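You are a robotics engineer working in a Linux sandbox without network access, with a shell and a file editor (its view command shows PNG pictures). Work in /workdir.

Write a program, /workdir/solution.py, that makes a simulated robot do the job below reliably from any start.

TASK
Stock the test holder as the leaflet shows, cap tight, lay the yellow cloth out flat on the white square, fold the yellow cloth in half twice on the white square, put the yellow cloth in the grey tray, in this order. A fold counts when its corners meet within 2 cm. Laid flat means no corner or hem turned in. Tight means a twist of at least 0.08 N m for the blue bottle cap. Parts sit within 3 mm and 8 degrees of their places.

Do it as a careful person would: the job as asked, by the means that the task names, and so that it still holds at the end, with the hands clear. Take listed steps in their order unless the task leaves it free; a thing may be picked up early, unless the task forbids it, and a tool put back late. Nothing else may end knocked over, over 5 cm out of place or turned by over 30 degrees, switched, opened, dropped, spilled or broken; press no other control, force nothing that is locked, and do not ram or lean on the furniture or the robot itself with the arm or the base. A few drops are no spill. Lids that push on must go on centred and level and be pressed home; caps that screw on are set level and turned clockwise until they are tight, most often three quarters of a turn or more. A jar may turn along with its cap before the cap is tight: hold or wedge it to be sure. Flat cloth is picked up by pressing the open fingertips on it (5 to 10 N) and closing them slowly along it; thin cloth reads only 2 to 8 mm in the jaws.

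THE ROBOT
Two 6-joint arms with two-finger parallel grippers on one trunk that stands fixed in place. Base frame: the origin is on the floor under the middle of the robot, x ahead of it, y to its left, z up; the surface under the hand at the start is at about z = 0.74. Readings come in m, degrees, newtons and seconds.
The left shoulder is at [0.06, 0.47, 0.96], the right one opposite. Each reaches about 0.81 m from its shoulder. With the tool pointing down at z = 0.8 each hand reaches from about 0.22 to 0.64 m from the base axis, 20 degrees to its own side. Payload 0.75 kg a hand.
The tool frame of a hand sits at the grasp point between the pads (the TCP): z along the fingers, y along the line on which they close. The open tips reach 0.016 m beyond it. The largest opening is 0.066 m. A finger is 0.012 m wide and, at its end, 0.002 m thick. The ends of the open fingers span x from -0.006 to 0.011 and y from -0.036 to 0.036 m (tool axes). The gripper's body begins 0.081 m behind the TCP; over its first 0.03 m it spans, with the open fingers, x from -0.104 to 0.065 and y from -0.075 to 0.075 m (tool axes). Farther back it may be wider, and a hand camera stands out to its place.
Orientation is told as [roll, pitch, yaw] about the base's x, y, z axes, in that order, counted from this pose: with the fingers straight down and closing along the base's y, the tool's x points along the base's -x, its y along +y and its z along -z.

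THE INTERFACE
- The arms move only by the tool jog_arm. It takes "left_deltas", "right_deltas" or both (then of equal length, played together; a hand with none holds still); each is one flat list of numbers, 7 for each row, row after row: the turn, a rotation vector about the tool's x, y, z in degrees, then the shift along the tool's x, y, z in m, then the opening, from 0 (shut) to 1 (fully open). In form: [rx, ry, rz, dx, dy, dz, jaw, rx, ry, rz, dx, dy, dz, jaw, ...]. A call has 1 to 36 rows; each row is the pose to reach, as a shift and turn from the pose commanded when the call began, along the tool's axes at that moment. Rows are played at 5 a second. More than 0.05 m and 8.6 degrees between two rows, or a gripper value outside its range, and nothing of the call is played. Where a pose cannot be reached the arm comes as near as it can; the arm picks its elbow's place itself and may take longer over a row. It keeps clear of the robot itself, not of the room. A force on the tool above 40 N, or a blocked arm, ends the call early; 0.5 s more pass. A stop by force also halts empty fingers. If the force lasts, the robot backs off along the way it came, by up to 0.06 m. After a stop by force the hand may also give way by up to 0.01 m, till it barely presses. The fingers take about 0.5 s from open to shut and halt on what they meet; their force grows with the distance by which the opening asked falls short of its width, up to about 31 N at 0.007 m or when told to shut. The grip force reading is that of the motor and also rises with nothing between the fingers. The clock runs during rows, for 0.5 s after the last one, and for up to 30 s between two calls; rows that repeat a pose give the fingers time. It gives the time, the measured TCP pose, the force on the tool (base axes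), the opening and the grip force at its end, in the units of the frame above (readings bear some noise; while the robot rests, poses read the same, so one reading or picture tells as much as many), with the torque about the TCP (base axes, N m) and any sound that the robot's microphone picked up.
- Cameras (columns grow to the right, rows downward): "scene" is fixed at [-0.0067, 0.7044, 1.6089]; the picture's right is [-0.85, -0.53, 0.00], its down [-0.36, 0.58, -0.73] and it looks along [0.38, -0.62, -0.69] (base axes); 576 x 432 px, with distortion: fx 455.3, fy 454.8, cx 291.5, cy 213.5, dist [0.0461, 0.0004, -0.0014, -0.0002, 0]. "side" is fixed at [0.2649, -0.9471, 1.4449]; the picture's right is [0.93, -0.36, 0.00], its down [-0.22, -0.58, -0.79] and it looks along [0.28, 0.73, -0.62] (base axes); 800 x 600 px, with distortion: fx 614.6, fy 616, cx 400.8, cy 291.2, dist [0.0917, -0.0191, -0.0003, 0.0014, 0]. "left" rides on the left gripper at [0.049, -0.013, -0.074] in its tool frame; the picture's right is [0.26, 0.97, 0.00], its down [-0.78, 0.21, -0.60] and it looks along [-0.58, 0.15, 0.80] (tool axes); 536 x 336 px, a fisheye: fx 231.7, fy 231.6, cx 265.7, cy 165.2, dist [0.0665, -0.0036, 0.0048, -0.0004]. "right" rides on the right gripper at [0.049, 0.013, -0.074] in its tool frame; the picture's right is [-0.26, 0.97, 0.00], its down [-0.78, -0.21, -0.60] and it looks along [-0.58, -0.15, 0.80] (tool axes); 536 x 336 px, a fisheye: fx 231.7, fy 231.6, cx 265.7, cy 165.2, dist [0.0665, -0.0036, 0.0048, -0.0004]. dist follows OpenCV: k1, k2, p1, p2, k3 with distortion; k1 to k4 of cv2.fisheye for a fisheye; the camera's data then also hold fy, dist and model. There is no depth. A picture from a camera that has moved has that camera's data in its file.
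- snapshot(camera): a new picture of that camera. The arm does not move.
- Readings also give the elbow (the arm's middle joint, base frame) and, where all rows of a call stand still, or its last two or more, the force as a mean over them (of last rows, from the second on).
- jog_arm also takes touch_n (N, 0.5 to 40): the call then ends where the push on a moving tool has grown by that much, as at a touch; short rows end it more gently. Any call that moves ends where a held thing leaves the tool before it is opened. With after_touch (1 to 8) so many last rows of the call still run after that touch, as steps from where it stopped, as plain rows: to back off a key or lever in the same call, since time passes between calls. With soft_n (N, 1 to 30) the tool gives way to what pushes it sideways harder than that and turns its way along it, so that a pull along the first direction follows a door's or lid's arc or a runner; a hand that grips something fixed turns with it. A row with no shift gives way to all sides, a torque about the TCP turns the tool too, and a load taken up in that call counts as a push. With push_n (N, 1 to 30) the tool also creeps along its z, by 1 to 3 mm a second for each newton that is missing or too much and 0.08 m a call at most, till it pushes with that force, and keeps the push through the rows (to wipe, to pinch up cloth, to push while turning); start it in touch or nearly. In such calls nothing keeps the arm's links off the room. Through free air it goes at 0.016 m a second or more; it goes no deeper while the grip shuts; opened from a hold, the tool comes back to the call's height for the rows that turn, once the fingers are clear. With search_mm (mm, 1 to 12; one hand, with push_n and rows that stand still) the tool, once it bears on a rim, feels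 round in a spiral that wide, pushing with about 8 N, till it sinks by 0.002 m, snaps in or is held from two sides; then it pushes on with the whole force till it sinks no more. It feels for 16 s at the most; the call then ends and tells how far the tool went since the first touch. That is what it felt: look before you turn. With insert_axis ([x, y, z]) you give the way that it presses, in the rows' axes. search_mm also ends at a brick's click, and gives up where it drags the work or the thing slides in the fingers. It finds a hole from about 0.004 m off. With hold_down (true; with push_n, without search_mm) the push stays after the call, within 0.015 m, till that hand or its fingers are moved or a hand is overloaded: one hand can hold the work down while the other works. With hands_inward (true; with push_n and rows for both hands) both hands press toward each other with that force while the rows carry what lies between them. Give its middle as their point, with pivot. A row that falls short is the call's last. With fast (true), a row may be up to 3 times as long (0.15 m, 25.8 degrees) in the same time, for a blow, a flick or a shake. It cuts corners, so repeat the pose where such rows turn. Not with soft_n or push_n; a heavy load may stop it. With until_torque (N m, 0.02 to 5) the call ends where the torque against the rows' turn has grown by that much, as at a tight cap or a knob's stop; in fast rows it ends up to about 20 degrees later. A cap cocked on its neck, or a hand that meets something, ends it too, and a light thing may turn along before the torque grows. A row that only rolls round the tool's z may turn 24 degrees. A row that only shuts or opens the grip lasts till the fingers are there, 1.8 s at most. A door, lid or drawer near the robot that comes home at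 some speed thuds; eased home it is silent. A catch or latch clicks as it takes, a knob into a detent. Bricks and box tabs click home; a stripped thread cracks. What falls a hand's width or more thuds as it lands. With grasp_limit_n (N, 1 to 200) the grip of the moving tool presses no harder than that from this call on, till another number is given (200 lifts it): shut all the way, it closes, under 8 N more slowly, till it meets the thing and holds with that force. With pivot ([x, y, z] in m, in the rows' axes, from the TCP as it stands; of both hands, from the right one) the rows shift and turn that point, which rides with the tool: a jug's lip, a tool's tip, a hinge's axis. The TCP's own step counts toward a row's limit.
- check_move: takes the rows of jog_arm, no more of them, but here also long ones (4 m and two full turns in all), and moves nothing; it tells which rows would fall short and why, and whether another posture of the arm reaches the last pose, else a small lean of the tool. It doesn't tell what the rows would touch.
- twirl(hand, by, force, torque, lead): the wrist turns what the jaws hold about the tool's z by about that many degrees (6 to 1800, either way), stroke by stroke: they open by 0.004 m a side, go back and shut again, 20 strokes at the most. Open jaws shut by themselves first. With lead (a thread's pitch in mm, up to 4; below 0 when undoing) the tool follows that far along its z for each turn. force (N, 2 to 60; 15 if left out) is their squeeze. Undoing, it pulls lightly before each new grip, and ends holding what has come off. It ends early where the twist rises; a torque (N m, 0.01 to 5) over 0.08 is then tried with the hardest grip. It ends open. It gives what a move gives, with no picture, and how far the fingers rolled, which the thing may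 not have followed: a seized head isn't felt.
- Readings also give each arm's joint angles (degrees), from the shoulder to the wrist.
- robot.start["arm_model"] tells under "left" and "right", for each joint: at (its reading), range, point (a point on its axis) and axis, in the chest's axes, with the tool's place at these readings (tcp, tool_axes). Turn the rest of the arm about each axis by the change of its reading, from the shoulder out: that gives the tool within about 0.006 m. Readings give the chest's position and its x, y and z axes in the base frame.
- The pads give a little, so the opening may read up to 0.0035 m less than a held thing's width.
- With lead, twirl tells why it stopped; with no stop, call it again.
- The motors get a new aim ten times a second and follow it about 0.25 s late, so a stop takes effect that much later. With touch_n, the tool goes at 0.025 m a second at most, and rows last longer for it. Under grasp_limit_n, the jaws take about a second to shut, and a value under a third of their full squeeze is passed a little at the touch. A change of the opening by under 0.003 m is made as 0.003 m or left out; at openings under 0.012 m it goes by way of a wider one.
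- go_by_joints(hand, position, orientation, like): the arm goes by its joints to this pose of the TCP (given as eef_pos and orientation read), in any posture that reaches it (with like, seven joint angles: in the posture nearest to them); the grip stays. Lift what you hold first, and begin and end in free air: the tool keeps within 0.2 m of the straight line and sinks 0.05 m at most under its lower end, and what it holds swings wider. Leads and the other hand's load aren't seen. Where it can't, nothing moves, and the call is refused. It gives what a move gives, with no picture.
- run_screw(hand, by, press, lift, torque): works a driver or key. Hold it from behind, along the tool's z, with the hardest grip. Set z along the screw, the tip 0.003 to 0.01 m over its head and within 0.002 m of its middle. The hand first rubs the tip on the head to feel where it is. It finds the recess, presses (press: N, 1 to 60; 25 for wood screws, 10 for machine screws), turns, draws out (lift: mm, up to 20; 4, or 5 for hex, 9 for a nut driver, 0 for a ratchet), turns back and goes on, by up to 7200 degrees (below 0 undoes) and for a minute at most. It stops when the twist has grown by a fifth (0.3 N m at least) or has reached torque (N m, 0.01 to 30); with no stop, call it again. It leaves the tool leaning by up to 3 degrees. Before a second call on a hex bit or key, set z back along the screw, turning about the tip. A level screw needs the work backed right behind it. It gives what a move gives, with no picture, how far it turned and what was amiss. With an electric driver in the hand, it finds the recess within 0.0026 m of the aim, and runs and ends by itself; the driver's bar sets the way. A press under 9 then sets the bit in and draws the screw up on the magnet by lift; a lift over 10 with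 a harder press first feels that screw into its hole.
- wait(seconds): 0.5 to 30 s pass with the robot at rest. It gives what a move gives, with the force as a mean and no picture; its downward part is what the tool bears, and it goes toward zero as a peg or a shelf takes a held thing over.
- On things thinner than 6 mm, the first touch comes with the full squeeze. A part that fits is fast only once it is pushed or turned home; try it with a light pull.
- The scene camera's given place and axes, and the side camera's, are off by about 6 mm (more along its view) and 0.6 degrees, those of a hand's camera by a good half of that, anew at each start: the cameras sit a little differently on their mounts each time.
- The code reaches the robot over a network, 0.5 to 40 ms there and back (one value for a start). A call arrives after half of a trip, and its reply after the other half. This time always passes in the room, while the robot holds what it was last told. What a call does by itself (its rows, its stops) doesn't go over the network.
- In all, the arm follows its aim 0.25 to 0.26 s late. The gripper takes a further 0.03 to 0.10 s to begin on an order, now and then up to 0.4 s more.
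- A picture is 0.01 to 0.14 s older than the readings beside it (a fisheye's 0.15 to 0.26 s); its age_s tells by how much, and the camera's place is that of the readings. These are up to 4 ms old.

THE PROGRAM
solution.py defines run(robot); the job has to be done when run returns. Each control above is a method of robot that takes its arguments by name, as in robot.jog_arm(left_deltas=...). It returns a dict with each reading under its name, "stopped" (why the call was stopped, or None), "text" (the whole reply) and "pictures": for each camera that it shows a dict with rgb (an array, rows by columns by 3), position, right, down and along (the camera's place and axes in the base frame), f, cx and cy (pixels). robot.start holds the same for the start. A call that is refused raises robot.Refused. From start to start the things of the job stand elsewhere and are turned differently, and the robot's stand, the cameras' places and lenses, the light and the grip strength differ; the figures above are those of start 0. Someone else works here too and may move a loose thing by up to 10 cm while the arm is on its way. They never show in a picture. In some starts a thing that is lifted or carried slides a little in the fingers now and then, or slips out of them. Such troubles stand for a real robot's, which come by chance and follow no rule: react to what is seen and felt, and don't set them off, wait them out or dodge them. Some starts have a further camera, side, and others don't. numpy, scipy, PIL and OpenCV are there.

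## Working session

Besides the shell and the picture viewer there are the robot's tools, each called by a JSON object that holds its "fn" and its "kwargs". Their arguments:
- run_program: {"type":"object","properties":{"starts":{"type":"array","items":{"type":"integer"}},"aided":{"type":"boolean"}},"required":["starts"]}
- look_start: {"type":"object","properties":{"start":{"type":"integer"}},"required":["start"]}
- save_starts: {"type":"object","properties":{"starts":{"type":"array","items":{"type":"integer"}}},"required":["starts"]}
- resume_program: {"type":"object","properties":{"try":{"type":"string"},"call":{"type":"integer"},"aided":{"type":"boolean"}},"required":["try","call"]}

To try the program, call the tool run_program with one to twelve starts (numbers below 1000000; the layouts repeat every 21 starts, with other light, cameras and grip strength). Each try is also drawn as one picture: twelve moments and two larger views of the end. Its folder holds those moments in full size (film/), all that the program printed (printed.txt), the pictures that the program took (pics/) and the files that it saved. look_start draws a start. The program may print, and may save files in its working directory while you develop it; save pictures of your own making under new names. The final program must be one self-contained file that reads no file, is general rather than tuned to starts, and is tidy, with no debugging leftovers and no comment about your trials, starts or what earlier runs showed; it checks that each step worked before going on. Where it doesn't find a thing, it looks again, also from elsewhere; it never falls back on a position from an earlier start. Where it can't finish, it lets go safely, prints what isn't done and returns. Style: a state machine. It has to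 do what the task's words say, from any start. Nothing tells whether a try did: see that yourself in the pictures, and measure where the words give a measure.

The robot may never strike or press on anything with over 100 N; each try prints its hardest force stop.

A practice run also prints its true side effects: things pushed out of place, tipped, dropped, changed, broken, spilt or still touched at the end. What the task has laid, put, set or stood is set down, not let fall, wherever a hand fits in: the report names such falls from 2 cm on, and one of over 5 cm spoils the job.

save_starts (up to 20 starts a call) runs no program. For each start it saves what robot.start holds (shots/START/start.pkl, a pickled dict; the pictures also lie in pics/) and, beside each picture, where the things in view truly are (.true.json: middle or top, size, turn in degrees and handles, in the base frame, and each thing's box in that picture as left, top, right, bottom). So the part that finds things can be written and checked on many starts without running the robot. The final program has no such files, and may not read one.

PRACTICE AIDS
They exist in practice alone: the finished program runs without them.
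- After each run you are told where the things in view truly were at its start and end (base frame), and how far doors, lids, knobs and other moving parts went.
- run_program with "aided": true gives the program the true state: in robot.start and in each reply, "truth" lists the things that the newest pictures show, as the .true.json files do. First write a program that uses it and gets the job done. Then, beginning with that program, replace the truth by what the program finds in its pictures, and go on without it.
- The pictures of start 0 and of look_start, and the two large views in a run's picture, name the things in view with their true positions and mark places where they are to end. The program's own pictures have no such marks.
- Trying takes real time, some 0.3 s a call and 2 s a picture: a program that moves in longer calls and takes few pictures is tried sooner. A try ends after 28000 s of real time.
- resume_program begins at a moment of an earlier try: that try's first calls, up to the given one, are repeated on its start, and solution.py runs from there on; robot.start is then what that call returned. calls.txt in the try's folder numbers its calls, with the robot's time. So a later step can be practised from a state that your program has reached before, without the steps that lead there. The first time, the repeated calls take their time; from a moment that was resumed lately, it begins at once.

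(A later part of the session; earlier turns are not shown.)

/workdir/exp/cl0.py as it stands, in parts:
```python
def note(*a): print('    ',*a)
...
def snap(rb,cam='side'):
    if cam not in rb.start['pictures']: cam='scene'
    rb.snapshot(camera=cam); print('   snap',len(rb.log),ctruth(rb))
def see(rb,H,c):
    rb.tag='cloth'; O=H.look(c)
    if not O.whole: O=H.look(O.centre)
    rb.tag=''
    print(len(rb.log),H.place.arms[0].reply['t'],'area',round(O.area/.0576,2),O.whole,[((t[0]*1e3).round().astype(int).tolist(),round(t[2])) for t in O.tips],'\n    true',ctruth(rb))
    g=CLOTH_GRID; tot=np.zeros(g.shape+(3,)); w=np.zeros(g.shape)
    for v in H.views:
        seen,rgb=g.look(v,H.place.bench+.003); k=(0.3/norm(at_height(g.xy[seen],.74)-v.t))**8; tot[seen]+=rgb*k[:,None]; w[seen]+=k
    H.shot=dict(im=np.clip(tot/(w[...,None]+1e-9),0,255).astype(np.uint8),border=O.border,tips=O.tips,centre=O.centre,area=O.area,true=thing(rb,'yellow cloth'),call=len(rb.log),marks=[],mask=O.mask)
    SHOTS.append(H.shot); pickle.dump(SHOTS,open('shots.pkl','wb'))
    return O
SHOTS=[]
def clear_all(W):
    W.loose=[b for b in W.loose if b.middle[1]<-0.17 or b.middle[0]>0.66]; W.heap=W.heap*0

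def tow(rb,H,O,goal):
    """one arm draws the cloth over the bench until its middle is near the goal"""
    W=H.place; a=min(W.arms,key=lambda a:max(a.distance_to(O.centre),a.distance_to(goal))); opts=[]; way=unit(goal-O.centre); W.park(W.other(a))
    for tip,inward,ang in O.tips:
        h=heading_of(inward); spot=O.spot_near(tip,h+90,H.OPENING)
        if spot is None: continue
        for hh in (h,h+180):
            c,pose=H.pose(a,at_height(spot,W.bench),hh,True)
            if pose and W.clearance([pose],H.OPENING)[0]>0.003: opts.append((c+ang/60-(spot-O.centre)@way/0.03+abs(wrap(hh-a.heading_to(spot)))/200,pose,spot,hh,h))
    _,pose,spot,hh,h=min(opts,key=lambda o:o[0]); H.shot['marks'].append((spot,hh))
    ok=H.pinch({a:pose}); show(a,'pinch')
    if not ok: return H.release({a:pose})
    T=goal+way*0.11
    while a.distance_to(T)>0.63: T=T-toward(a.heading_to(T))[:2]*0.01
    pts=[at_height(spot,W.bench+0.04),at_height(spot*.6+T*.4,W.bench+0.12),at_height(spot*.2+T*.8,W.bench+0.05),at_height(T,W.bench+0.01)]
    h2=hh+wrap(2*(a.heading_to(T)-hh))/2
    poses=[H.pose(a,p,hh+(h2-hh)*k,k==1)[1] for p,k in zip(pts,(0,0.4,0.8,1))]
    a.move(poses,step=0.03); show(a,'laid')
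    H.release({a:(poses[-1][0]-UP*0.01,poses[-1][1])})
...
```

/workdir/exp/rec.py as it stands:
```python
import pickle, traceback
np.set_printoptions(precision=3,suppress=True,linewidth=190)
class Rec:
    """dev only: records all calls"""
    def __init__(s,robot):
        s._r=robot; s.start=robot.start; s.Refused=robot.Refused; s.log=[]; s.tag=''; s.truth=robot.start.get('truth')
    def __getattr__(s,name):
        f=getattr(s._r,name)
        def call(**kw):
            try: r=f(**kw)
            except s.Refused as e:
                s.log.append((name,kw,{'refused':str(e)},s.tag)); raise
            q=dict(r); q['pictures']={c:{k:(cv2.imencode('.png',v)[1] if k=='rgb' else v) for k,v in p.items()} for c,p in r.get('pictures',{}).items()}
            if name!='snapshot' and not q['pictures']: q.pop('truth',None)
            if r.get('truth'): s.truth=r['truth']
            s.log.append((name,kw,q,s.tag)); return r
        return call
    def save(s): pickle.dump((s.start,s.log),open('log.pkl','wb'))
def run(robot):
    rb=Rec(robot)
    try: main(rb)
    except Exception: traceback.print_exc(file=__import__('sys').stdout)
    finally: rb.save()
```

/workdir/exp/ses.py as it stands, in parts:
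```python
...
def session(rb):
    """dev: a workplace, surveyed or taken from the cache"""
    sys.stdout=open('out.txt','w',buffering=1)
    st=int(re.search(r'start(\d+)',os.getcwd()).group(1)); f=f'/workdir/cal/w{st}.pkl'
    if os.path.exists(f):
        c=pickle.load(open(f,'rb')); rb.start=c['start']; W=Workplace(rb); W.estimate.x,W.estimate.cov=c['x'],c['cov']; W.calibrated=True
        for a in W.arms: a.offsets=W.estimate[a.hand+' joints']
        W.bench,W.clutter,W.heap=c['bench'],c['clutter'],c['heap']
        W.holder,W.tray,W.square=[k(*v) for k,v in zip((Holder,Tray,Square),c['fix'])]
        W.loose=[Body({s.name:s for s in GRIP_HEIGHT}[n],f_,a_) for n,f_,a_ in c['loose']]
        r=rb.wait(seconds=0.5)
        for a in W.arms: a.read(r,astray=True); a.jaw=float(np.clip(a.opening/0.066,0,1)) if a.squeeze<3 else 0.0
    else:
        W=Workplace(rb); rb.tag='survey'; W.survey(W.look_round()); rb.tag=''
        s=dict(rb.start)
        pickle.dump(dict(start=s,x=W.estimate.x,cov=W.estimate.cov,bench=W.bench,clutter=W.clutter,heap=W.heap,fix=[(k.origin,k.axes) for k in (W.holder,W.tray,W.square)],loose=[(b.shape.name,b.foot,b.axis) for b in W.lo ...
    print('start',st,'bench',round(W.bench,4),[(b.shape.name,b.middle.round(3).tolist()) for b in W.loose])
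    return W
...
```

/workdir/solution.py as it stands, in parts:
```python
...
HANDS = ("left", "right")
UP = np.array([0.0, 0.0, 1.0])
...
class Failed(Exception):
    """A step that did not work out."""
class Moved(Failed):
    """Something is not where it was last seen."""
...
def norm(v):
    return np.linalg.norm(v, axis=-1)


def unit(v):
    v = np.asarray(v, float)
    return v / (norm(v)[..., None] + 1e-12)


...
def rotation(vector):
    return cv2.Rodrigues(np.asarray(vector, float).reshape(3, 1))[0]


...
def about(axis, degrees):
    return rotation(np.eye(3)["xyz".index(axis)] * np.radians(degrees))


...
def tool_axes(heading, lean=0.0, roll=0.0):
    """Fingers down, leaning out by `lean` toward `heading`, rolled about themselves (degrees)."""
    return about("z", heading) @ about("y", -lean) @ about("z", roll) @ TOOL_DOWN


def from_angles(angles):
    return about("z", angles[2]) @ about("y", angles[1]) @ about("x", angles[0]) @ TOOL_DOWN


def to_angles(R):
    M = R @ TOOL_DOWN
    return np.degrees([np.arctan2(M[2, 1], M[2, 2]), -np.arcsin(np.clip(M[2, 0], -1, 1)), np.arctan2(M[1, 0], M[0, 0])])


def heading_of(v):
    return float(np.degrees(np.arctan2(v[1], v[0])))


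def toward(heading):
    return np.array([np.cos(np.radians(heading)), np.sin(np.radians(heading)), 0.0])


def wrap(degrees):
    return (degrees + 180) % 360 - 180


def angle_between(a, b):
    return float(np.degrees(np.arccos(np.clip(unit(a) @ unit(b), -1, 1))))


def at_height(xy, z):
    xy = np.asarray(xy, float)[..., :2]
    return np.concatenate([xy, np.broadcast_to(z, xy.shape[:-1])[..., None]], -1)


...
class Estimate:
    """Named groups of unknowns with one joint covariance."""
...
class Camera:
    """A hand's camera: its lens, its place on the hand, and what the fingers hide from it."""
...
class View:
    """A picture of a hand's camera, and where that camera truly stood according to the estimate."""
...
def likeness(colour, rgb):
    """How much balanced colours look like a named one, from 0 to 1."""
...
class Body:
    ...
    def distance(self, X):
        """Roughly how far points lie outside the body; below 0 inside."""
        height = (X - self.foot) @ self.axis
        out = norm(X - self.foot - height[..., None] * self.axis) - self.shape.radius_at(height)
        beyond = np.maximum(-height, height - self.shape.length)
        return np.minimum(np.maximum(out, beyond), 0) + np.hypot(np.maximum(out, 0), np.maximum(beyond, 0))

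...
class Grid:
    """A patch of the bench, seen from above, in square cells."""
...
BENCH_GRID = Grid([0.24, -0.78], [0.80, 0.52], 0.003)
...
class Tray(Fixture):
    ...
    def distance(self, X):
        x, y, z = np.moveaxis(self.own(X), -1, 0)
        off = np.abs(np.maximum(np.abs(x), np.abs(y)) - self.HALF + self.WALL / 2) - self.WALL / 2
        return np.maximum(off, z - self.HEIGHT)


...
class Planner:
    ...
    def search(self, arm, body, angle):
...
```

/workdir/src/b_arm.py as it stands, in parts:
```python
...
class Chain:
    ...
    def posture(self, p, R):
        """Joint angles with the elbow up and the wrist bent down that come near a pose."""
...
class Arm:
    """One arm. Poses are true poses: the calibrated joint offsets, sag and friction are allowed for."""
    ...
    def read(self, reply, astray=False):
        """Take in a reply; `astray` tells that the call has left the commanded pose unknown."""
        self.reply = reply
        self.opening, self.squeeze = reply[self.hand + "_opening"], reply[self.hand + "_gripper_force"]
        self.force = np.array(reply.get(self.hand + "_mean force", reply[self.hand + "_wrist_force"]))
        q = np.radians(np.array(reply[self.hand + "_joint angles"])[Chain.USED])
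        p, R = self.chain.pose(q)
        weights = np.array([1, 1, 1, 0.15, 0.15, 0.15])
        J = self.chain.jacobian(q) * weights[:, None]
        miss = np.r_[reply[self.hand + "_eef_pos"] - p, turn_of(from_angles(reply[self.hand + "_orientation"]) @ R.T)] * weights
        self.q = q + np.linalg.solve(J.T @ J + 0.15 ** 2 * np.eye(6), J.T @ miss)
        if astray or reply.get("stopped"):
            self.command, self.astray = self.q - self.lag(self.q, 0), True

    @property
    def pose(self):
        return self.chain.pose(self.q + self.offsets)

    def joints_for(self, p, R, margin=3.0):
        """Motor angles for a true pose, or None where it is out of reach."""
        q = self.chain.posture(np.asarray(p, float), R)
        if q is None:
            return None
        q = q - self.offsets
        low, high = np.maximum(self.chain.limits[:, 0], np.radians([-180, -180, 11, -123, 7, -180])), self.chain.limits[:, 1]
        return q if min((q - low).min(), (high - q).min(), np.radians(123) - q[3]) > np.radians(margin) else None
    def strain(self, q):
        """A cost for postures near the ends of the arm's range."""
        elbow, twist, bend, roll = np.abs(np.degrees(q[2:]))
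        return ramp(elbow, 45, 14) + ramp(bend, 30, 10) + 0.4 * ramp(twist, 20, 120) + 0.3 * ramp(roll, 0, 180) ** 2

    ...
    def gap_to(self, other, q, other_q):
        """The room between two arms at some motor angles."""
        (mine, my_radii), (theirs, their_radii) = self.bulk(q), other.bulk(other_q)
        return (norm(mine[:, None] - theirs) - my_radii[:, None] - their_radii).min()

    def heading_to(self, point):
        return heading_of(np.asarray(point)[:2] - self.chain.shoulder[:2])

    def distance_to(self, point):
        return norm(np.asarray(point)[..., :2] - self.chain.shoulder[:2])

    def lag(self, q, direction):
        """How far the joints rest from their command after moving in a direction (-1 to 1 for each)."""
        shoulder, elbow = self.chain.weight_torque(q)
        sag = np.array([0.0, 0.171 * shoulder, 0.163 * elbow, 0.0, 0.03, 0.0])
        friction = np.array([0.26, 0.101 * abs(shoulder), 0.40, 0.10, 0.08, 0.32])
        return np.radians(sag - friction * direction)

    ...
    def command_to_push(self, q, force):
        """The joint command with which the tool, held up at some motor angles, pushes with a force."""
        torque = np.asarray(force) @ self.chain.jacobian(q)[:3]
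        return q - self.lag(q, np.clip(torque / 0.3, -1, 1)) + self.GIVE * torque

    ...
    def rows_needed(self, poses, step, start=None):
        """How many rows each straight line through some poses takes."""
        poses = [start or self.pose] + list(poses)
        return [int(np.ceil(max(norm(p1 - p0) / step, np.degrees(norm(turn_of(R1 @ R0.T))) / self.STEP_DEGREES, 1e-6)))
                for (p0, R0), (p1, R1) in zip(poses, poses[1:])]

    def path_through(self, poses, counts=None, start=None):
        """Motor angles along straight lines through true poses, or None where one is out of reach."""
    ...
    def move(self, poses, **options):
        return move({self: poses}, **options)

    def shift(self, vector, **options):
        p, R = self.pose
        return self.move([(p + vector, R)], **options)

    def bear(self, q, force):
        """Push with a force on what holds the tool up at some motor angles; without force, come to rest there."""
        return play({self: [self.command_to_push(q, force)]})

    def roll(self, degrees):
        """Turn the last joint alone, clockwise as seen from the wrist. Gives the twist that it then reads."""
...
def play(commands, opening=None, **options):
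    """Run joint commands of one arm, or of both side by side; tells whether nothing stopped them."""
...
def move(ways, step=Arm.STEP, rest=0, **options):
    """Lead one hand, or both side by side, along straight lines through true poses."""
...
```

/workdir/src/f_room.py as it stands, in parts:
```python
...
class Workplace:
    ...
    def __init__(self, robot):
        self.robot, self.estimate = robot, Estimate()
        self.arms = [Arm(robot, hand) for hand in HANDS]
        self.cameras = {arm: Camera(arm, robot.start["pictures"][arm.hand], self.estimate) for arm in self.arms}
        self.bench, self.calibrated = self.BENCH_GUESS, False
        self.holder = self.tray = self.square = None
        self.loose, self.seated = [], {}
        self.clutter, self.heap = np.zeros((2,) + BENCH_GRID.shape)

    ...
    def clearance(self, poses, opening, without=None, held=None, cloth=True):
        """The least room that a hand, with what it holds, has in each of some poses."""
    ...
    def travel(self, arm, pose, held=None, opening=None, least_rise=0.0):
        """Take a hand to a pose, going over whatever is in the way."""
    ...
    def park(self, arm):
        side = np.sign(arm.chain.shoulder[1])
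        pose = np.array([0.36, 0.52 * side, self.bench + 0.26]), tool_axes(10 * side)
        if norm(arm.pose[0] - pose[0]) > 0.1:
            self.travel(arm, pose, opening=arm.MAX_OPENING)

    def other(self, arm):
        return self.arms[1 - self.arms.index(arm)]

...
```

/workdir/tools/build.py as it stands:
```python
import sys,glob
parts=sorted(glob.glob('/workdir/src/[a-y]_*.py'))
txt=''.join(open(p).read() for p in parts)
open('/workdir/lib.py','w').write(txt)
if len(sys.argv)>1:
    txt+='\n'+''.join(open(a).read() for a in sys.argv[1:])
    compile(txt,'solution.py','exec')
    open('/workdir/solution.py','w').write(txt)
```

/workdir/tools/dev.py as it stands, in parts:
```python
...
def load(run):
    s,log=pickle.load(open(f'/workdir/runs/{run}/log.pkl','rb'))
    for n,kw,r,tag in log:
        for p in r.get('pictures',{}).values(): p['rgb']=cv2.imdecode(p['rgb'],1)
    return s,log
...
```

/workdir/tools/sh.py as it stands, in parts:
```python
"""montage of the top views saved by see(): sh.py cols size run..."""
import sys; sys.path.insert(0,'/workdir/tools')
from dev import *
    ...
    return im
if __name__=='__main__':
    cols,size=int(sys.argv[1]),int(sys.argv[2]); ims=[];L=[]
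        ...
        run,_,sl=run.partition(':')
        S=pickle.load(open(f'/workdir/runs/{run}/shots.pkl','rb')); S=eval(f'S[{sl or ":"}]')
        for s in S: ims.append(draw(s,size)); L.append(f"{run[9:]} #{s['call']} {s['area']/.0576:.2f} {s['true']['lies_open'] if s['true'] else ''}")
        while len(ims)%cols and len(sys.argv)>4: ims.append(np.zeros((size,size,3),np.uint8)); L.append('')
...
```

```bash
cd /workdir; cat > src/i_cloth.py <<'E'


# ---------------------------------------------------------------- seeing the cloth

CLOTH_GRID = Grid([0.18, -0.66], [0.76, 0.54], 0.002)
CLOTH_SIDE = 0.25


class Tip:
    """A pointed place of the cloth's outline, and how much it differs from a corner that lies flat."""

    def __init__(self, point, inward, oddness):
        self.point, self.inward, self.oddness = point, inward, oddness


class Outline:
    """The cloth as seen from above."""

    def __init__(self, views, z):
        grid = CLOTH_GRID
        yellow, seen = np.ones(grid.shape, np.float32), np.zeros(grid.shape, bool)
        for view in views:
            sees, rgb = grid.look(view, z)
            yellow[sees] = np.minimum(yellow[sees], likeness("cloth", rgb))
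            seen |= sees
        patches, count = ndimage.label(ndimage.binary_opening((yellow > 0.5) & seen, np.ones((3, 3))))
        sizes = np.bincount(patches.ravel())[1:]
        if not count or sizes.max() * grid.cell ** 2 < 0.003:
            raise Moved("the cloth is not to be seen")
        self.mask = ndimage.binary_fill_holes(ndimage.binary_closing(patches == 1 + sizes.argmax(), iterations=2))
        self.whole = seen[ndimage.binary_dilation(self.mask, iterations=2)].mean() > 0.998
        self.measure()

    def measure(self):
        grid = CLOTH_GRID
        self.share, self.centre = self.mask.sum() * (grid.cell / CLOTH_SIDE) ** 2, grid.xy[self.mask].mean(0)
        self.inside = (ndimage.distance_transform_edt(self.mask) - ndimage.distance_transform_edt(~self.mask)) * grid.cell
        border = max(cv2.findContours(self.mask.astype(np.uint8), cv2.RETR_EXTERNAL, cv2.CHAIN_APPROX_NONE)[0], key=len)
        self.border = border[:, 0] * grid.cell + grid.low
        self.box = cv2.boxPoints(cv2.minAreaRect(self.border.astype(np.float32))).astype(float)
        self.sides = norm(self.box[1:3] - self.box[:2])
        self.gaps = norm(self.box[:, None] - self.border).min(1)
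        self.tips = self.find_tips()

    def depth_at(self, X):
        return CLOTH_GRID.read(self.inside + 1, X) - 1

    def find_tips(self):
        lengths = np.r_[0, np.cumsum(norm(np.diff(self.border, axis=0)))]
        border = np.stack([np.interp(np.arange(0, lengths[-1], 0.002), lengths, column) for column in self.border.T], 1)
        smooth, angles = ndimage.gaussian_filter1d(border, 1.0, axis=0, mode="wrap"), []
        for reach in (26, 13):
            back, ahead = (unit(np.roll(smooth, k, 0) - smooth) for k in (reach, -reach))
            inward = unit(back + ahead)
            angles.append(np.where(self.depth_at(smooth + 0.008 * inward) > 0.002,
                                   np.degrees(np.arccos(np.clip(np.sum(back * ahead, 1), -1, 1))), 180))
        sharpest = (angles[1] == ndimage.minimum_filter1d(angles[1], 25, mode="wrap")) & (angles[1] < 150)
        return [Tip(border[k], inward[k], (abs(angles[0][k] - 93) + abs(angles[1][k] - 96)) / 40) for k in np.flatnonzero(sharpest)]

    def spot_near(self, point, closing, opening):
        """The place nearest to a point where both fingertips, closing along a heading, come down on cloth."""
        spots = CLOTH_GRID.xy[self.mask]
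        spots = spots[norm(spots - point) < 0.08]
        half = toward(closing)[:2] * opening / 2
        good = np.minimum(self.depth_at(spots + half), self.depth_at(spots - half)) > 0.008
        return spots[good][np.argmin(norm(spots[good] - point))] if good.any() else None

    def hems(self):
        """Pairs of tips that may be the ends of one hem, with a cost for each, the likeliest first."""
        pairs = []
        for first, second in itertools.combinations(self.tips, 2):
            span = second.point - first.point
            across = (self.border - first.point) @ unit([-span[1], span[0]])
            beyond = min(across.max(), -across.min())
            length = (norm(span) - CLOTH_SIDE) / (0.015 if norm(span) > CLOTH_SIDE else 0.1 - 0.08 * self.share)
            if norm(span) > 0.12:
                pairs.append((min(first.oddness, 2) + min(second.oddness, 2) + abs(length) + beyond / 0.02, first, second))
        return sorted(pairs, key=lambda pair: pair[0])


# ---------------------------------------------------------------- handling the cloth

class Pinch:
    """Where a hand takes the cloth; its fingers close across the heading."""

    def __init__(self, arm, spot, heading, pose):
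        self.arm, self.spot, self.heading, self.pose = arm, spot, heading, pose


class Hands:
    """Handles cloth, with one hand or with both side by side."""

    OPENING, PUSH = 0.03, 6.0
    TIP = np.array([0.004, 0.0, 0.016])

    def __init__(self, place):
        self.place = place

    def point(self, xy, height=0.0):
        return at_height(xy, self.place.bench + height)

    def pose(self, arm, tip, heading, level=False, wish=0.0):
        """The cost and the pose that bring the fingertips to a point, closing across a heading; `level` keeps
        both at one height, and then the lean along the heading comes as near to a wish as it can."""
        best = np.inf, None
        for lean in range(-40, 49, 4) if level else range(0, 57, 4):
            way = heading if level else arm.heading_to(tip)
            R = tool_axes(way, lean, heading - way)
            q = arm.joints_for(tip - R @ self.TIP, R, margin=4.0)
            cost = np.inf if q is None else arm.strain(q) + ((lean - wish) / 45) ** 2
            if cost < best[0]:
                best = cost, (tip - R @ self.TIP, R)
        return best

    def tip(self, arm):
        p, R = arm.pose
        return p + R @ self.TIP

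    def pinches(self, arm, outline, point, heading):
        """The ways to pinch the cloth near a point, with a cost for each; it is least with the given heading."""
        ways = []
        for change in (0, 22, -22, 45, -45, 68, -68, 90):
            spot = outline.spot_near(point, heading + change + 90, self.OPENING)
            for flip in (0, 180) if spot is not None else ():
                cost, pose = self.pose(arm, self.point(spot), heading + change + flip, level=True)
                if pose and self.place.clearance([pose], self.OPENING, cloth=False)[0] > 0.004:
                    ways.append((cost + abs(change) / 30 + norm(spot - point) / 0.02, Pinch(arm, spot, heading + change + flip, pose)))
        return sorted(ways, key=lambda way: way[0])

    def feasible(self, ways):
        """Whether the hands can go through their poses, side by side."""
        if any(pose is None for way in ways.values() for pose in way):
            return False
        counts = np.max([arm.rows_needed(way[1:], 0.05, way[0]) for arm, way in ways.items()], axis=0)
        paths = [arm.path_through(way[1:], counts, way[0]) for arm, way in ways.items()]
        if any(path is None for path in paths):
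            return False
        return len(ways) == 1 or min(Arm.gap_to(*ways, *pair) for pair in zip(*paths)) > 0.012

    def approach(self, poses, opening):
        """Take each hand to a pose, whichever has to go first."""
        for order in (list(poses), list(poses)[::-1]):
            try:
                for arm in order:
                    self.place.travel(arm, poses[arm], opening=opening)
                return
            except Blocked:
                continue
        self.place.park_both()
        for arm in poses:
            self.place.travel(arm, poses[arm], opening=opening)

    def bear_down(self, poses, force, opening=None, rows=1):
        """Push the fingertips on the bench while they go evenly to an opening."""
        commands = {arm: arm.command_to_push(arm.joints_for(*pose, margin=-9.0), -UP * force) for arm, pose in poses.items()}
        for _ in range(rows + 1):
            if play({arm: [command] * rows for arm, command in commands.items()}, opening):
                return
            for arm in poses:
                arm.check_stop()
                arm.jaw = arm.opening / arm.MAX_OPENING if opening else arm.jaw
            rows = max(rows - 1, 1)

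    def take(self, pinches):
        """Pinch the cloth up with each hand."""
        poses = {pinch.arm: pinch.pose for pinch in pinches}
        self.approach({arm: (p + UP * 0.07, R) for arm, (p, R) in poses.items()}, self.OPENING)
        self.lead({arm: [(p + UP * 0.02, R), (p + UP * 0.003, R)] for arm, (p, R) in poses.items()}, step=0.02)
        self.bear_down(poses, self.PUSH)
        self.bear_down(poses, self.PUSH, 0.013, rows=4)
        self.bear_down(poses, 1.5, 0.0)
        self.lead({arm: [(p + UP * 0.012, R)] for arm, (p, R) in poses.items()}, step=0.006, rest=2)
        note("took", [(arm.hand, arm.opening, arm.squeeze) for arm in poses])
        if min(arm.opening for arm in poses) < 0.0007:
            self.release(poses)
            raise Moved("the fingers did not get hold of the cloth")

    def lead(self, ways, **options):
        """Lead the hands through their poses, and on to the last even if the cloth slips."""
        while not move(ways, **options):
            for arm in ways:
                arm.check_stop()
            arm, way = next(iter(ways.items()))
            nearest = int(np.argmin([norm(p - arm.pose[0]) for p, _ in way]))
            note("lead stopped", arm.reply["stopped"], [(a.opening, a.squeeze) for a in ways])
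            ways = {arm: way[nearest:] for arm, way in ways.items()}

    def release(self, poses, force=1.5):
        """Open the hands on the bench, which spreads the pinched cloth again, and lift them off."""
        self.bear_down(poses, force)
        self.bear_down(poses, force, 0.014)
        self.bear_down(poses, force, self.OPENING + 0.004, rows=4)
        self.lead({arm: [(p + UP * 0.02, R), (p + UP * 0.07, R)] for arm, (p, R) in poses.items()}, step=0.02)

    def stretch(self):
        """Draw the hands apart until the cloth between them is taut. Gives their distance."""
        left, right = arms = self.place.arms
        poses, span = [arm.pose for arm in arms], self.tip(left) - self.tip(right)
        for more in np.arange(0.016, 0.34 - norm(span), 0.016):
            self.lead({arm: [(p + unit(span) * more * share, R)] for arm, (p, R), share in zip(arms, poses, (0.5, -0.5))})
            short = norm(span) + more - norm(self.tip(left) - self.tip(right))
            if short > 0.011 or min(left.opening, right.opening) < 0.0007:
                break
        note("stretch", round(norm(span), 3), round(norm(self.tip(left) - self.tip(right)), 3), left.opening, right.opening)
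        return norm(self.tip(left) - self.tip(right))

    def look(self, centre):
        """The cloth's outline, seen from both sides."""
        place, views, stands = self.place, [], {}
        for arm in place.arms:
            side = np.sign(arm.chain.shoulder[1])
            way = np.array([centre[0] - 0.08, centre[1] + 0.19 * side, 0.0]) - at_height(arm.chain.shoulder, 0.0)
            if norm(way) < 0.66:
                stands[arm] = at_height(arm.chain.shoulder + unit(way) * np.clip(norm(way), 0.28, 0.52), place.bench + 0.28)
            else:
                place.park(arm)
        for lean in (8, 32):
            self.approach({arm: (p, tool_axes(heading_of(centre - p[:2]) - 12 * np.sign(arm.chain.shoulder[1]), lean))
                           for arm, p in stands.items()}, Arm.MAX_OPENING)
            views += [place.look(arm) for arm in stands]
        self.views = views
        return Outline(views, place.bench + 0.003)


class Tow:
    """Draws the cloth over the bench by one tip, which also pulls it out to its length."""

    def __init__(self, hands, outline, goal):
        self.hands, way, options = hands, unit(goal - outline.centre), []
        for arm, tip in itertools.product(hands.place.arms, outline.tips):
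            end = goal + way * 0.12
            end = end - toward(arm.heading_to(end))[:2] * max(arm.distance_to(end) - 0.64, 0)
            gain = min((tip.point - outline.centre) @ way, 0.1) + 0.5 * (end - goal) @ way
            if arm.distance_to(tip.point) < 0.72 and (end - tip.point) @ way > 0.02:
                options += [(cost + 0.3 * tip.oddness - gain / 0.02, pinch, end)
                            for cost, pinch in hands.pinches(arm, outline, tip.point, heading_of(tip.inward))[:4]]
        for _, self.pinch, end in sorted(options, key=lambda option: option[0]):
            arm, spot, heading = self.pinch.arm, self.pinch.spot, self.pinch.heading
            self.way = [hands.pose(arm, hands.point(spot + (end - spot) * share, height), heading)[1]
                        for share, height in ((0.0, 0.04), (0.4, 0.1), (0.8, 0.05), (1.0, 0.008), (1.0, 0.0))]
            if hands.feasible({arm: [self.pinch.pose] + self.way}):
                return
        raise Failed("no hand can get at the cloth")

    def run(self):
        hands, arm = self.hands, self.pinch.arm
        hands.place.park(hands.place.other(arm))
        hands.take([self.pinch])
        hands.lead({arm: self.way[:-1]}, step=0.03)
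        hands.release({arm: self.way[-1]})


class Lay:
    """Lifts the cloth by two tips, stretches it between the hands, and lays it down, trailing, round a point."""

    MODE = "along"

    def __init__(self, hands, outline, first, second, middle):
        self.hands, self.middle, options = hands, middle, []
        for left, right in ((first, second), (second, first)):
            turn = wrap(90 - heading_of(left.point - right.point))
            if abs(turn) < 125:
                side = np.sign((outline.centre - left.point) @ toward(-turn)[:2])
                ways = [hands.pinches(arm, outline, tip.point, {"along": -turn, "across": 90 - turn, "diag": heading_of(tip.inward)}[self.MODE])[:6]
                        for arm, tip in zip(hands.place.arms, (left, right))]
                options += [(a[0] + b[0] + abs(turn) / 100, (a[1], b[1]), side) for a, b in itertools.product(*ways)]
        for self.cost, self.pinches, self.side in sorted(options, key=lambda option: option[0]):
            joints = [pinch.arm.joints_for(*pinch.pose) for pinch in self.pinches]
            if Arm.gap_to(*hands.place.arms, *joints) > 0.015:
                self.span = self.pinches[0].spot - self.pinches[1].spot
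                self.turn = wrap(90 - heading_of(self.span))
                rise, fall = self.rise(), self.fall(CLOTH_SIDE)
                if hands.feasible({pinch.arm: [pinch.pose] + rise[pinch.arm] + fall[pinch.arm] for pinch in self.pinches}):
                    return
        raise Failed("the hands cannot take the cloth there")

    def ways(self, stations, width):
        """Both hands' poses for some stations: the point between them, its height, and the share of the turn."""
        hands = self.hands
        return {pinch.arm: [hands.pose(pinch.arm, hands.point(xy, height) + toward(90 - self.turn * (1 - share)) * width * half,
                                       pinch.heading + self.turn * share)[1] for xy, height, share in stations]
                for pinch, half in zip(self.pinches, (0.5, -0.5))}

    def rise(self):
        here, there = (self.pinches[0].spot + self.pinches[1].spot) / 2, self.middle + [0.04 * self.side - 0.02, 0.0]
        return self.ways([(here, 0.05, 0.0), (0.7 * here + 0.3 * there, 0.16, 0.3), (there, 0.25, 1.0)], norm(self.span))

    def fall(self, width):
        end = self.middle[0] - self.side * (CLOTH_SIDE / 2 - 0.012)
        start = np.clip(end + self.side * 0.3, 0.25, 0.6)
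        stations = [(start, 0.28), (start - self.side * 0.02, 0.21), (end + self.side * 0.06, 0.05), (end, 0.008), (end, 0.0)]
        return self.ways([([x, self.middle[1]], height, 1.0) for x, height in stations], width)

    def run(self):
        hands = self.hands
        hands.take(self.pinches)
        hands.lead(self.rise(), step=0.035)
        width = hands.stretch() + 0.002
        fall = self.fall(width)
        if not hands.feasible({arm: [arm.pose] + way for arm, way in fall.items()}):
            fall = self.fall(CLOTH_SIDE)
        hands.lead({arm: way[:-1] for arm, way in fall.items()}, step=0.028)
        hands.release({arm: way[-1] for arm, way in fall.items()})


class Slide:
    """Moves the flat cloth, with the open fingertips pressed on it near the hem that goes ahead."""

    def __init__(self, hands, outline, goal):
        self.hands, options = hands, []
        middle = outline.box.mean(0)
        hem = max((outline.box + np.roll(outline.box, 1, 0)) / 2 - middle, key=lambda out: out @ (goal - middle))
        turn, reach = wrap(-4 * heading_of(hem)) / 4, norm(hem) - 0.025
        for arm, flip in itertools.product(hands.place.arms, (0, 180)):
            shares = np.linspace(0, 1, 4)
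            stations = [hands.pose(arm, hands.point(middle + (goal - middle) * share) + toward(heading_of(hem) + turn * share) * reach,
                                   heading_of(hem) + turn * share + flip, level=True) for share in shares]
            if hands.feasible({arm: [pose for _, pose in stations]}):
                options.append((sum(cost for cost, _ in stations), arm, [pose for _, pose in stations]))
        if not options:
            raise Failed("no hand can slide the cloth")
        _, self.arm, self.way = min(options, key=lambda option: option[0])

    def run(self):
        hands, arm, (p, R) = self.hands, self.arm, self.way[0]
        hands.place.park(hands.place.other(arm))
        hands.approach({arm: (p + UP * 0.05, R)}, arm.MAX_OPENING)
        hands.lead({arm: [(p + UP * 0.003, R)]}, step=0.015)
        hands.bear_down({arm: (p, R)}, 3.0)
        path = arm.path_through(self.way[1:], arm.rows_needed(self.way[1:], 0.015, self.way[0]), self.way[0])
        pull = unit(self.way[-1][0] - p) * 2.0 - UP * 3.0
        play({arm: [arm.command_to_push(q, pull) for q in path]})
        note("slid", (arm.pose[0] - self.way[-1][0]) * 1e3, arm.force, arm.reply["stopped"])
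        arm.check_stop()
        arm.bear(arm.q, np.zeros(3))
        arm.shift(UP * 0.06, step=0.02)


class Fold:
    """Takes the middle of one edge over to that of the opposite edge."""

    def __init__(self, hands, outline, swing=40, height=0.05, mode="along", beyond=0.0):
        self.hands, options = hands, []
        edges = (outline.box + np.roll(outline.box, 1, 0)) / 2
        for arm, k, flip in itertools.product(hands.place.arms, range(4), (0, 180)):
            start, end = edges[k], edges[k - 2]
            if norm(end - start) < 0.8 * outline.sides.max():
                continue
            way, heading, sense = unit(end - start), heading_of(end - start) + flip, 1 if flip == 0 else -1
            spot = outline.spot_near(start, heading + 90, hands.OPENING)
            end = end - way * ((spot - start) @ way - beyond)
            stations = [(0.0, 0.0, 1.0), (0.08, 0.6 * height, 0.8), (0.3, height, 0.3), (0.7, height, -0.5), (0.93, 0.5 * height, -1.0), (1.0, 0.01, -1.0), (1.0, 0.0, -1.0)]
            poses = [hands.pose(arm, hands.point(spot + (end - spot) * share, z), heading, True, swing * lean * sense) for share, z, lean in stations]
            if hands.feasible({arm: [pose for _, pose in poses]}):
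                options.append((sum(cost for cost, _ in poses), Pinch(arm, spot, heading, poses[0][1]), [pose for _, pose in poses[1:]]))
        if not options:
            raise Failed("no hand can fold the cloth")
        _, self.pinch, self.way = min(options, key=lambda option: option[0])
        note("fold", self.pinch.arm.hand, self.pinch.spot, [round(angle_between(R[:, 2], toward(self.pinch.heading))) - 90 for _, R in [self.pinch.pose] + self.way])

    def run(self):
        hands, arm = self.hands, self.pinch.arm
        hands.place.park(hands.place.other(arm))
        hands.take([self.pinch])
        hands.lead({arm: self.way[:-1]}, step=0.02)
        debug(hands)
        hands.release({arm: self.way[-1]})
E
python3 - <<'E'
p='/workdir/src/b_arm.py'; s=open(p).read()
s=s.replace('''    @property
    def pose(self):
        return self.chain.pose(self.q + self.offsets)
''','''    def check_stop(self):
        """A call may end because something left the fingers; any other stop is a fault."""
        if self.reply["stopped"] and "left the tool" not in self.reply["stopped"]:
            raise Failed(f"an arm was {self.reply['stopped']}")

    @property
    def pose(self):
        return self.chain.pose(self.q + self.offsets)
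''')
open(p,'w').write(s)
p='/workdir/src/f_room.py'; s=open(p).read()
s=s.replace('''    def other(self, arm):''','''    def park_both(self):
        try:
            self.park(self.arms[0])
        except Blocked:
            self.park(self.arms[1])
        for arm in self.arms:
            self.park(arm)

    def other(self, arm):''')
open(p,'w').write(s)
p='/workdir/exp/cl0.py'; s=open(p).read()
s=s[:s.index('def tow(')].rstrip()+'\n'
s=s.replace("round(O.area/.0576,2),O.whole,[((t[0]*1e3).round().astype(int).tolist(),round(t[2])) for t in O.tips]","round(O.share,2),O.whole,O.centre,(O.sides*1e3).round(),(O.gaps*1e3).round()").replace("tips=O.tips","tips=[(t.point,t.oddness) for t in O.tips]").replace("area=O.area","area=O.share")
s+='''def debug(H): snap(H.place.robot)
def mark(H,*pinches): H.shot['marks']+=[(p.spot,p.heading) for p in pinches]; pickle.dump(SHOTS,open('shots.pkl','wb'))
def is_flat(O): return O.sides.min()>0.24 and O.sides.max()<0.265 and O.gaps.max()<0.016 and O.share>0.94
def spread_step(rb,H,O,home):
    if norm(O.centre-home)<0.13:
        best=None
        for cost,a,b in O.hems()[:5]:
            if best and cost>best[0]-2: break
            try: L=Lay(H,O,a,b,home)
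            except Failed: print('   no lay',round(cost,1),a.point,b.point); continue
            if not best or cost+L.cost*0.5<best[0]: best=cost+L.cost*0.5,L,cost
        if best and best[2]<7:
            L=best[1]; print('   lay',round(best[2],1),round(L.cost,1),[(p.spot,round(p.heading)) for p in L.pinches],'side',L.side,'turn',round(L.turn)); mark(H,*L.pinches); return L.run()
    T=Tow(H,O,home); print('   tow',T.pinch.arm.hand,T.pinch.spot); mark(H,T.pinch); T.run()
'''
open(p,'w').write(s)
p='/workdir/tools/sh.py'; s=open(p).read()
s=s.replace("s['area']/.0576","s['area']")
open(p,'w').write(s)
E
cat > exp/c1.py <<'E'
def main(rb):
    W=session(rb); H=Hands(W); c=np.mean(BENCH_GRID.xy[W.heap>0.005],0); clear_all(W)
    st=int(re.search(r'start(\d+)',os.getcwd()).group(1)); Lay.MODE=['across','along'][st//21%2]
    O=see(rb,H,c); home=np.array([W.square.origin[0],0.02]); stage=0
    for k in range(8):
        try:
            if stage==0 and not is_flat(O): spread_step(rb,H,O,home); nxt=home
            elif stage==0: nxt=np.array([home[0],W.square.origin[1]]); Slide(H,O,nxt).run(); stage=1
            else: F=Fold(H,O,height=[0.04,0.08][st%2]); mark(H,F.pinch); F.run(); stage+=1; nxt=O.centre
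        except Failed as e: print('FAILED',repr(e)); nxt=O.centre
        O=see(rb,H,nxt)
        if stage==3: break
E
cat > tools/mock.py <<'E'
"""dry run of solution.py on a kinematic mock: mock.py start [shots spec ...]"""
import sys,os,pickle,copy,types,numpy as np,cv2
sys.path.insert(0,'/workdir'); import lib; from lib import *
class Refused(Exception): pass
class Mock:
    Refused=Refused
    def __init__(s,st,masks):
        c=pickle.load(open(f'/workdir/cal/w{st}.pkl','rb')); s.start=c['start']; s.bench=c['bench']; s.t=0; s.masks=masks; s.k=0; s.shut=False
        s.E=Estimate(); s.A={h:Arm(s,h) for h in HANDS}; s.C={h:Camera(s.A[h],s.start['pictures'][h],s.E) for h in HANDS}; s.E.x=c['x'][:24].copy()
        for h in HANDS: s.A[h].offsets=s.E[h+' joints']
        s.cmd={h:s.A[h].q.copy() for h in HANDS}; s.jaw={h:1.0 for h in HANDS}; s.mingap=1
    def reply(s):
        r=dict(t=round(s.t,1),stopped=None,text='',pictures={})
        for h,a in s.A.items():
            q=s.cmd[h]+a.lag(s.cmd[h],0); p,R=a.chain.pose(q+a.offsets); low=s.bench-(p+R@[0.004,0,0.016])[2]
            if low>0: q=a.joints_for(p+UP*low,R,margin=-20)
            a.q=q; p,R=a.chain.pose(q); r.update({h+'_eef_pos':p,h+'_orientation':to_angles(R),h+'_joint angles':np.insert(np.degrees(q),2,0),h+'_opening':max(s.jaw[h]*.066,.002),h+'_gripper_force':20*(s.jaw[h]==0),h+'_wrist_force':[0,0,0],h+'_torque':[0,0,0]})
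        return r
    def ik(s,h,p,R):
        q=s.A[h].chain.posture(p,R); assert q is not None,('unreachable',h,p); return q
    def jog_arm(s,**kw):
        for h in HANDS:
            if h+'_deltas' in kw:
                d=np.reshape(kw[h+'_deltas'],(-1,7)); assert len(d)<=36; e=np.diff(np.vstack([np.zeros(7),d]),axis=0); assert norm(e[:,3:6]).max()<=0.05,e
                p,R=s.A[h].chain.pose(s.cmd[h]); s.cmd[h]=s.ik(h,p+R@d[-1,3:6],R@rotation(np.radians(d[-1,:3])))
                if s.jaw[h]==0 and d[-1,6]>0: s.shut=True
                s.jaw[h]=d[-1,6]
        s.t+=0.5+0.2*len(d); r=s.reply(); s.mingap=min(s.mingap,Arm.gap_to(*s.A.values(),*[a.q for a in s.A.values()])); return r
    def go_by_joints(s,hand,position,orientation,like): s.cmd[hand]=s.ik(hand,np.array(position),from_angles(orientation)); s.t+=2; return s.reply()
    def wait(s,seconds): s.t+=seconds; return s.reply()
    def snapshot(s,camera):
        r=s.reply()
        if s.shut: s.k=min(s.k+1,len(s.masks)-1); s.shut=False
        if camera in HANDS:
            a,c=s.A[camera],s.C[camera]; p,R=a.chain.pose(a.q); pic=dict(s.start['pictures'][camera]); M=R@c.told[0]
            pic.update(position=p+R@c.told[1],right=M[:,0],down=M[:,1],along=M[:,2]); v=View(c,pic)
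            rays=v.rays(np.stack(np.meshgrid(np.arange(536),np.arange(336)),-1)); X=v.t+rays*((s.bench-v.t[2])/np.minimum(rays[...,2:],-1e-3))
            m=CLOTH_GRID.read(s.masks[s.k],X)[...,None]; pic['rgb']=(m*[200,165,35]+(1-m)*[72,128,92]).astype(np.uint8); r['pictures']={camera:pic}
        return r
def rect(c,w,h,yaw=0):
    o=(at_height(CLOTH_GRID.xy-c,0)@about('z',yaw))[...,:2]; return (np.abs(o)<[w/2,h/2]).all(-1)
def shots(run): return [x['mask'] for x in pickle.load(open(f'/workdir/runs/{run}/shots.pkl','rb'))]
if __name__=='__main__':
    st=int(sys.argv[1]); masks=eval(sys.argv[2]); d=f'/tmp/mock/start{st}'; os.makedirs(d,exist_ok=True); os.chdir(d)
    m=types.ModuleType('sol'); sys.modules['sol']=m; exec(compile(open('/workdir/solution.py').read(),'solution.py','exec'),m.__dict__)
    rb=Mock(st,masks); out=sys.stdout; m.run(rb); sys.stdout=out; print(open('out.txt').read().replace('\n    true None','')); print('min gap',rb.mingap)
E
python3 tools/build.py exp/rec.py exp/ses.py exp/cl0.py exp/c1.py; time python3 tools/mock.py 5 "shots('022_start5')[:5]+[rect([.435,.02],.25,.25,4)]*2+[rect([.435,.09],.125,.25)]"
```

```text
start 5 bench 0.7403 [('cap', [0.662, -0.199, 0.747]), ('cell', [0.517, -0.21, 0.764]), ('cell', [0.659, -0.325, 0.764]), ('bottle', [0.639, -0.377, 0.777]), ('cell', [0.542, -0.359, 0.765]), ('brush', [0.567, -0.128, 0.745]), ('loupe', [0.618, -0.501, 0.756])]
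13 10.0 area 0.3 True [ 0.394 -0.153] [205. 153.] [58. 38. 31. 13.] 
    true (0.32, 0.804, [[358, -48, 741], [304, -153, 748], [351, -224, 741], [462, -125, 741]])
   tow left [ 0.35  -0.064]
     took [('left', 0.002, np.int64(20))]
37 37.0 area 0.42 True [ 0.389 -0.087] [161. 272.] [ 45.  37. 101.   8.] 
    true (0.32, 0.804, [[358, -48, 741], [304, -153, 748], [351, -224, 741], [462, -125, 741]])
   lay 2.3 3.7 [(array([0.394, 0.052]), 222), (array([ 0.318, -0.128]), 244)] side 1.0 turn 23
     took [('left', 0.002, np.int64(20)), ('right', 0.002, np.int64(20))]
     stretch 0.198 0.331 0.002 0.002
70 81.9 area 0.39 True [ 0.389 -0.063] [238. 165.] [87. 25. 64.  5.] 
    true (0.32, 0.804, [[358, -48, 741], [304, -153, 748], [351, -224, 741], [462, -125, 741]])
   no lay 3.3 [0.413 0.076] [ 0.472 -0.074]
   lay 3.0 5.1 [(array([0.41 , 0.054]), 7), (array([ 0.32 , -0.074]), 254)] side 1.0 turn 35
     took [('left', 0.002, np.int64(20)), ('right', 0.002, np.int64(20))]
     stretch 0.159 0.344 0.002 0.002
106 131.5 area 0.79 True [0.428 0.031] [244. 246.] [26. 17. 19. 35.] 
    true (0.32, 0.804, [[358, -48, 741], [304, -153, 748], [351, -224, 741], [462, -125, 741]])
   lay 2.4 3.5 [(array([0.49 , 0.144]), 102), (array([ 0.532, -0.052]), 80)] side -1.0 turn -12
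     took [('left', 0.002, np.int64(20)), ('right', 0.002, np.int64(20))]
     stretch 0.198 0.336 0.002 0.002
139 176.2 area 0.84 True [0.425 0.03 ] [239. 253.] [41. 10.  5. 30.] 
    true (0.32, 0.804, [[358, -48, 741], [304, -153, 748], [351, -224, 741], [462, -125, 741]])
   lay 1.5 5.7 [(array([ 0.324, -0.07 ]), 411), (array([ 0.54 , -0.046]), 388)] side 1.0 turn -96
     took [('left', 0.002, np.int64(20)), ('right', 0.002, np.int64(20))]
     stretch 0.216 0.335 0.002 0.002
174 233.4 area 0.96 True [0.434 0.02 ] [243. 248.] [2. 2. 2. 2.] 
    true (0.32, 0.804, [[358, -48, 741], [304, -153, 748], [351, -224, 741], [462, -125, 741]])
     slid [-4.404 11.194 -0.111] [0 0 0] None
193 253.1 area 0.97 True [0.434 0.021] [244. 248.] [2. 2. 2. 2.] 
    true (0.32, 0.804, [[358, -48, 741], [304, -153, 748], [351, -224, 741], [462, -125, 741]])
     fold left [0.55 0.03] [36, 24, 16, 20, 36, 36, 36]
     took [('left', 0.002, np.int64(20))]
   snap 202 (0.32, 0.804, [[358, -48, 741], [304, -153, 748], [351, -224, 741], [462, -125, 741]])
218 284.9 area 0.96 True [0.434 0.02 ] [243. 248.] [2. 2. 2. 2.] 
    true (0.32, 0.804, [[358, -48, 741], [304, -153, 748], [351, -224, 741], [462, -125, 741]])
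     fold left [ 0.438 -0.094] [-36, -28, -16, -16, -28, -28, -28]
     took [('left', 0.002, np.int64(20))]
   snap 227 (0.32, 0.804, [[358, -48, 741], [304, -153, 748], [351, -224, 741], [462, -125, 741]])
243 313.3 area 0.48 True [0.434 0.089] [120. 242.] [0. 0. 0. 0.] 
    true (0.32, 0.804, [[358, -48, 741], [304, -153, 748], [351, -224, 741], [462, -125, 741]])

min gap 0.012181473673844902
real	0m15.081s
user	0m14.439s
sys	0m0.641s
```

```bash
cd /workdir; sed -i 's/self.sides = norm(self.box\[1:3\] - self.box\[:2\])/self.sides = norm(self.box[1:3] - self.box[:2]) + grid.cell/' src/i_cloth.py; sed -i 's/O.sides.min()>0.24 and O.sides.max()<0.265 and O.gaps.max()<0.016 and O.share>0.94/O.sides.min()>0.235 and O.sides.max()<0.268 and O.gaps.max()<0.018 and O.share>0.92/' exp/cl0.py; python3 tools/build.py exp/rec.py exp/ses.py exp/cl0.py exp/c1.py
```

```text
(no output)
```

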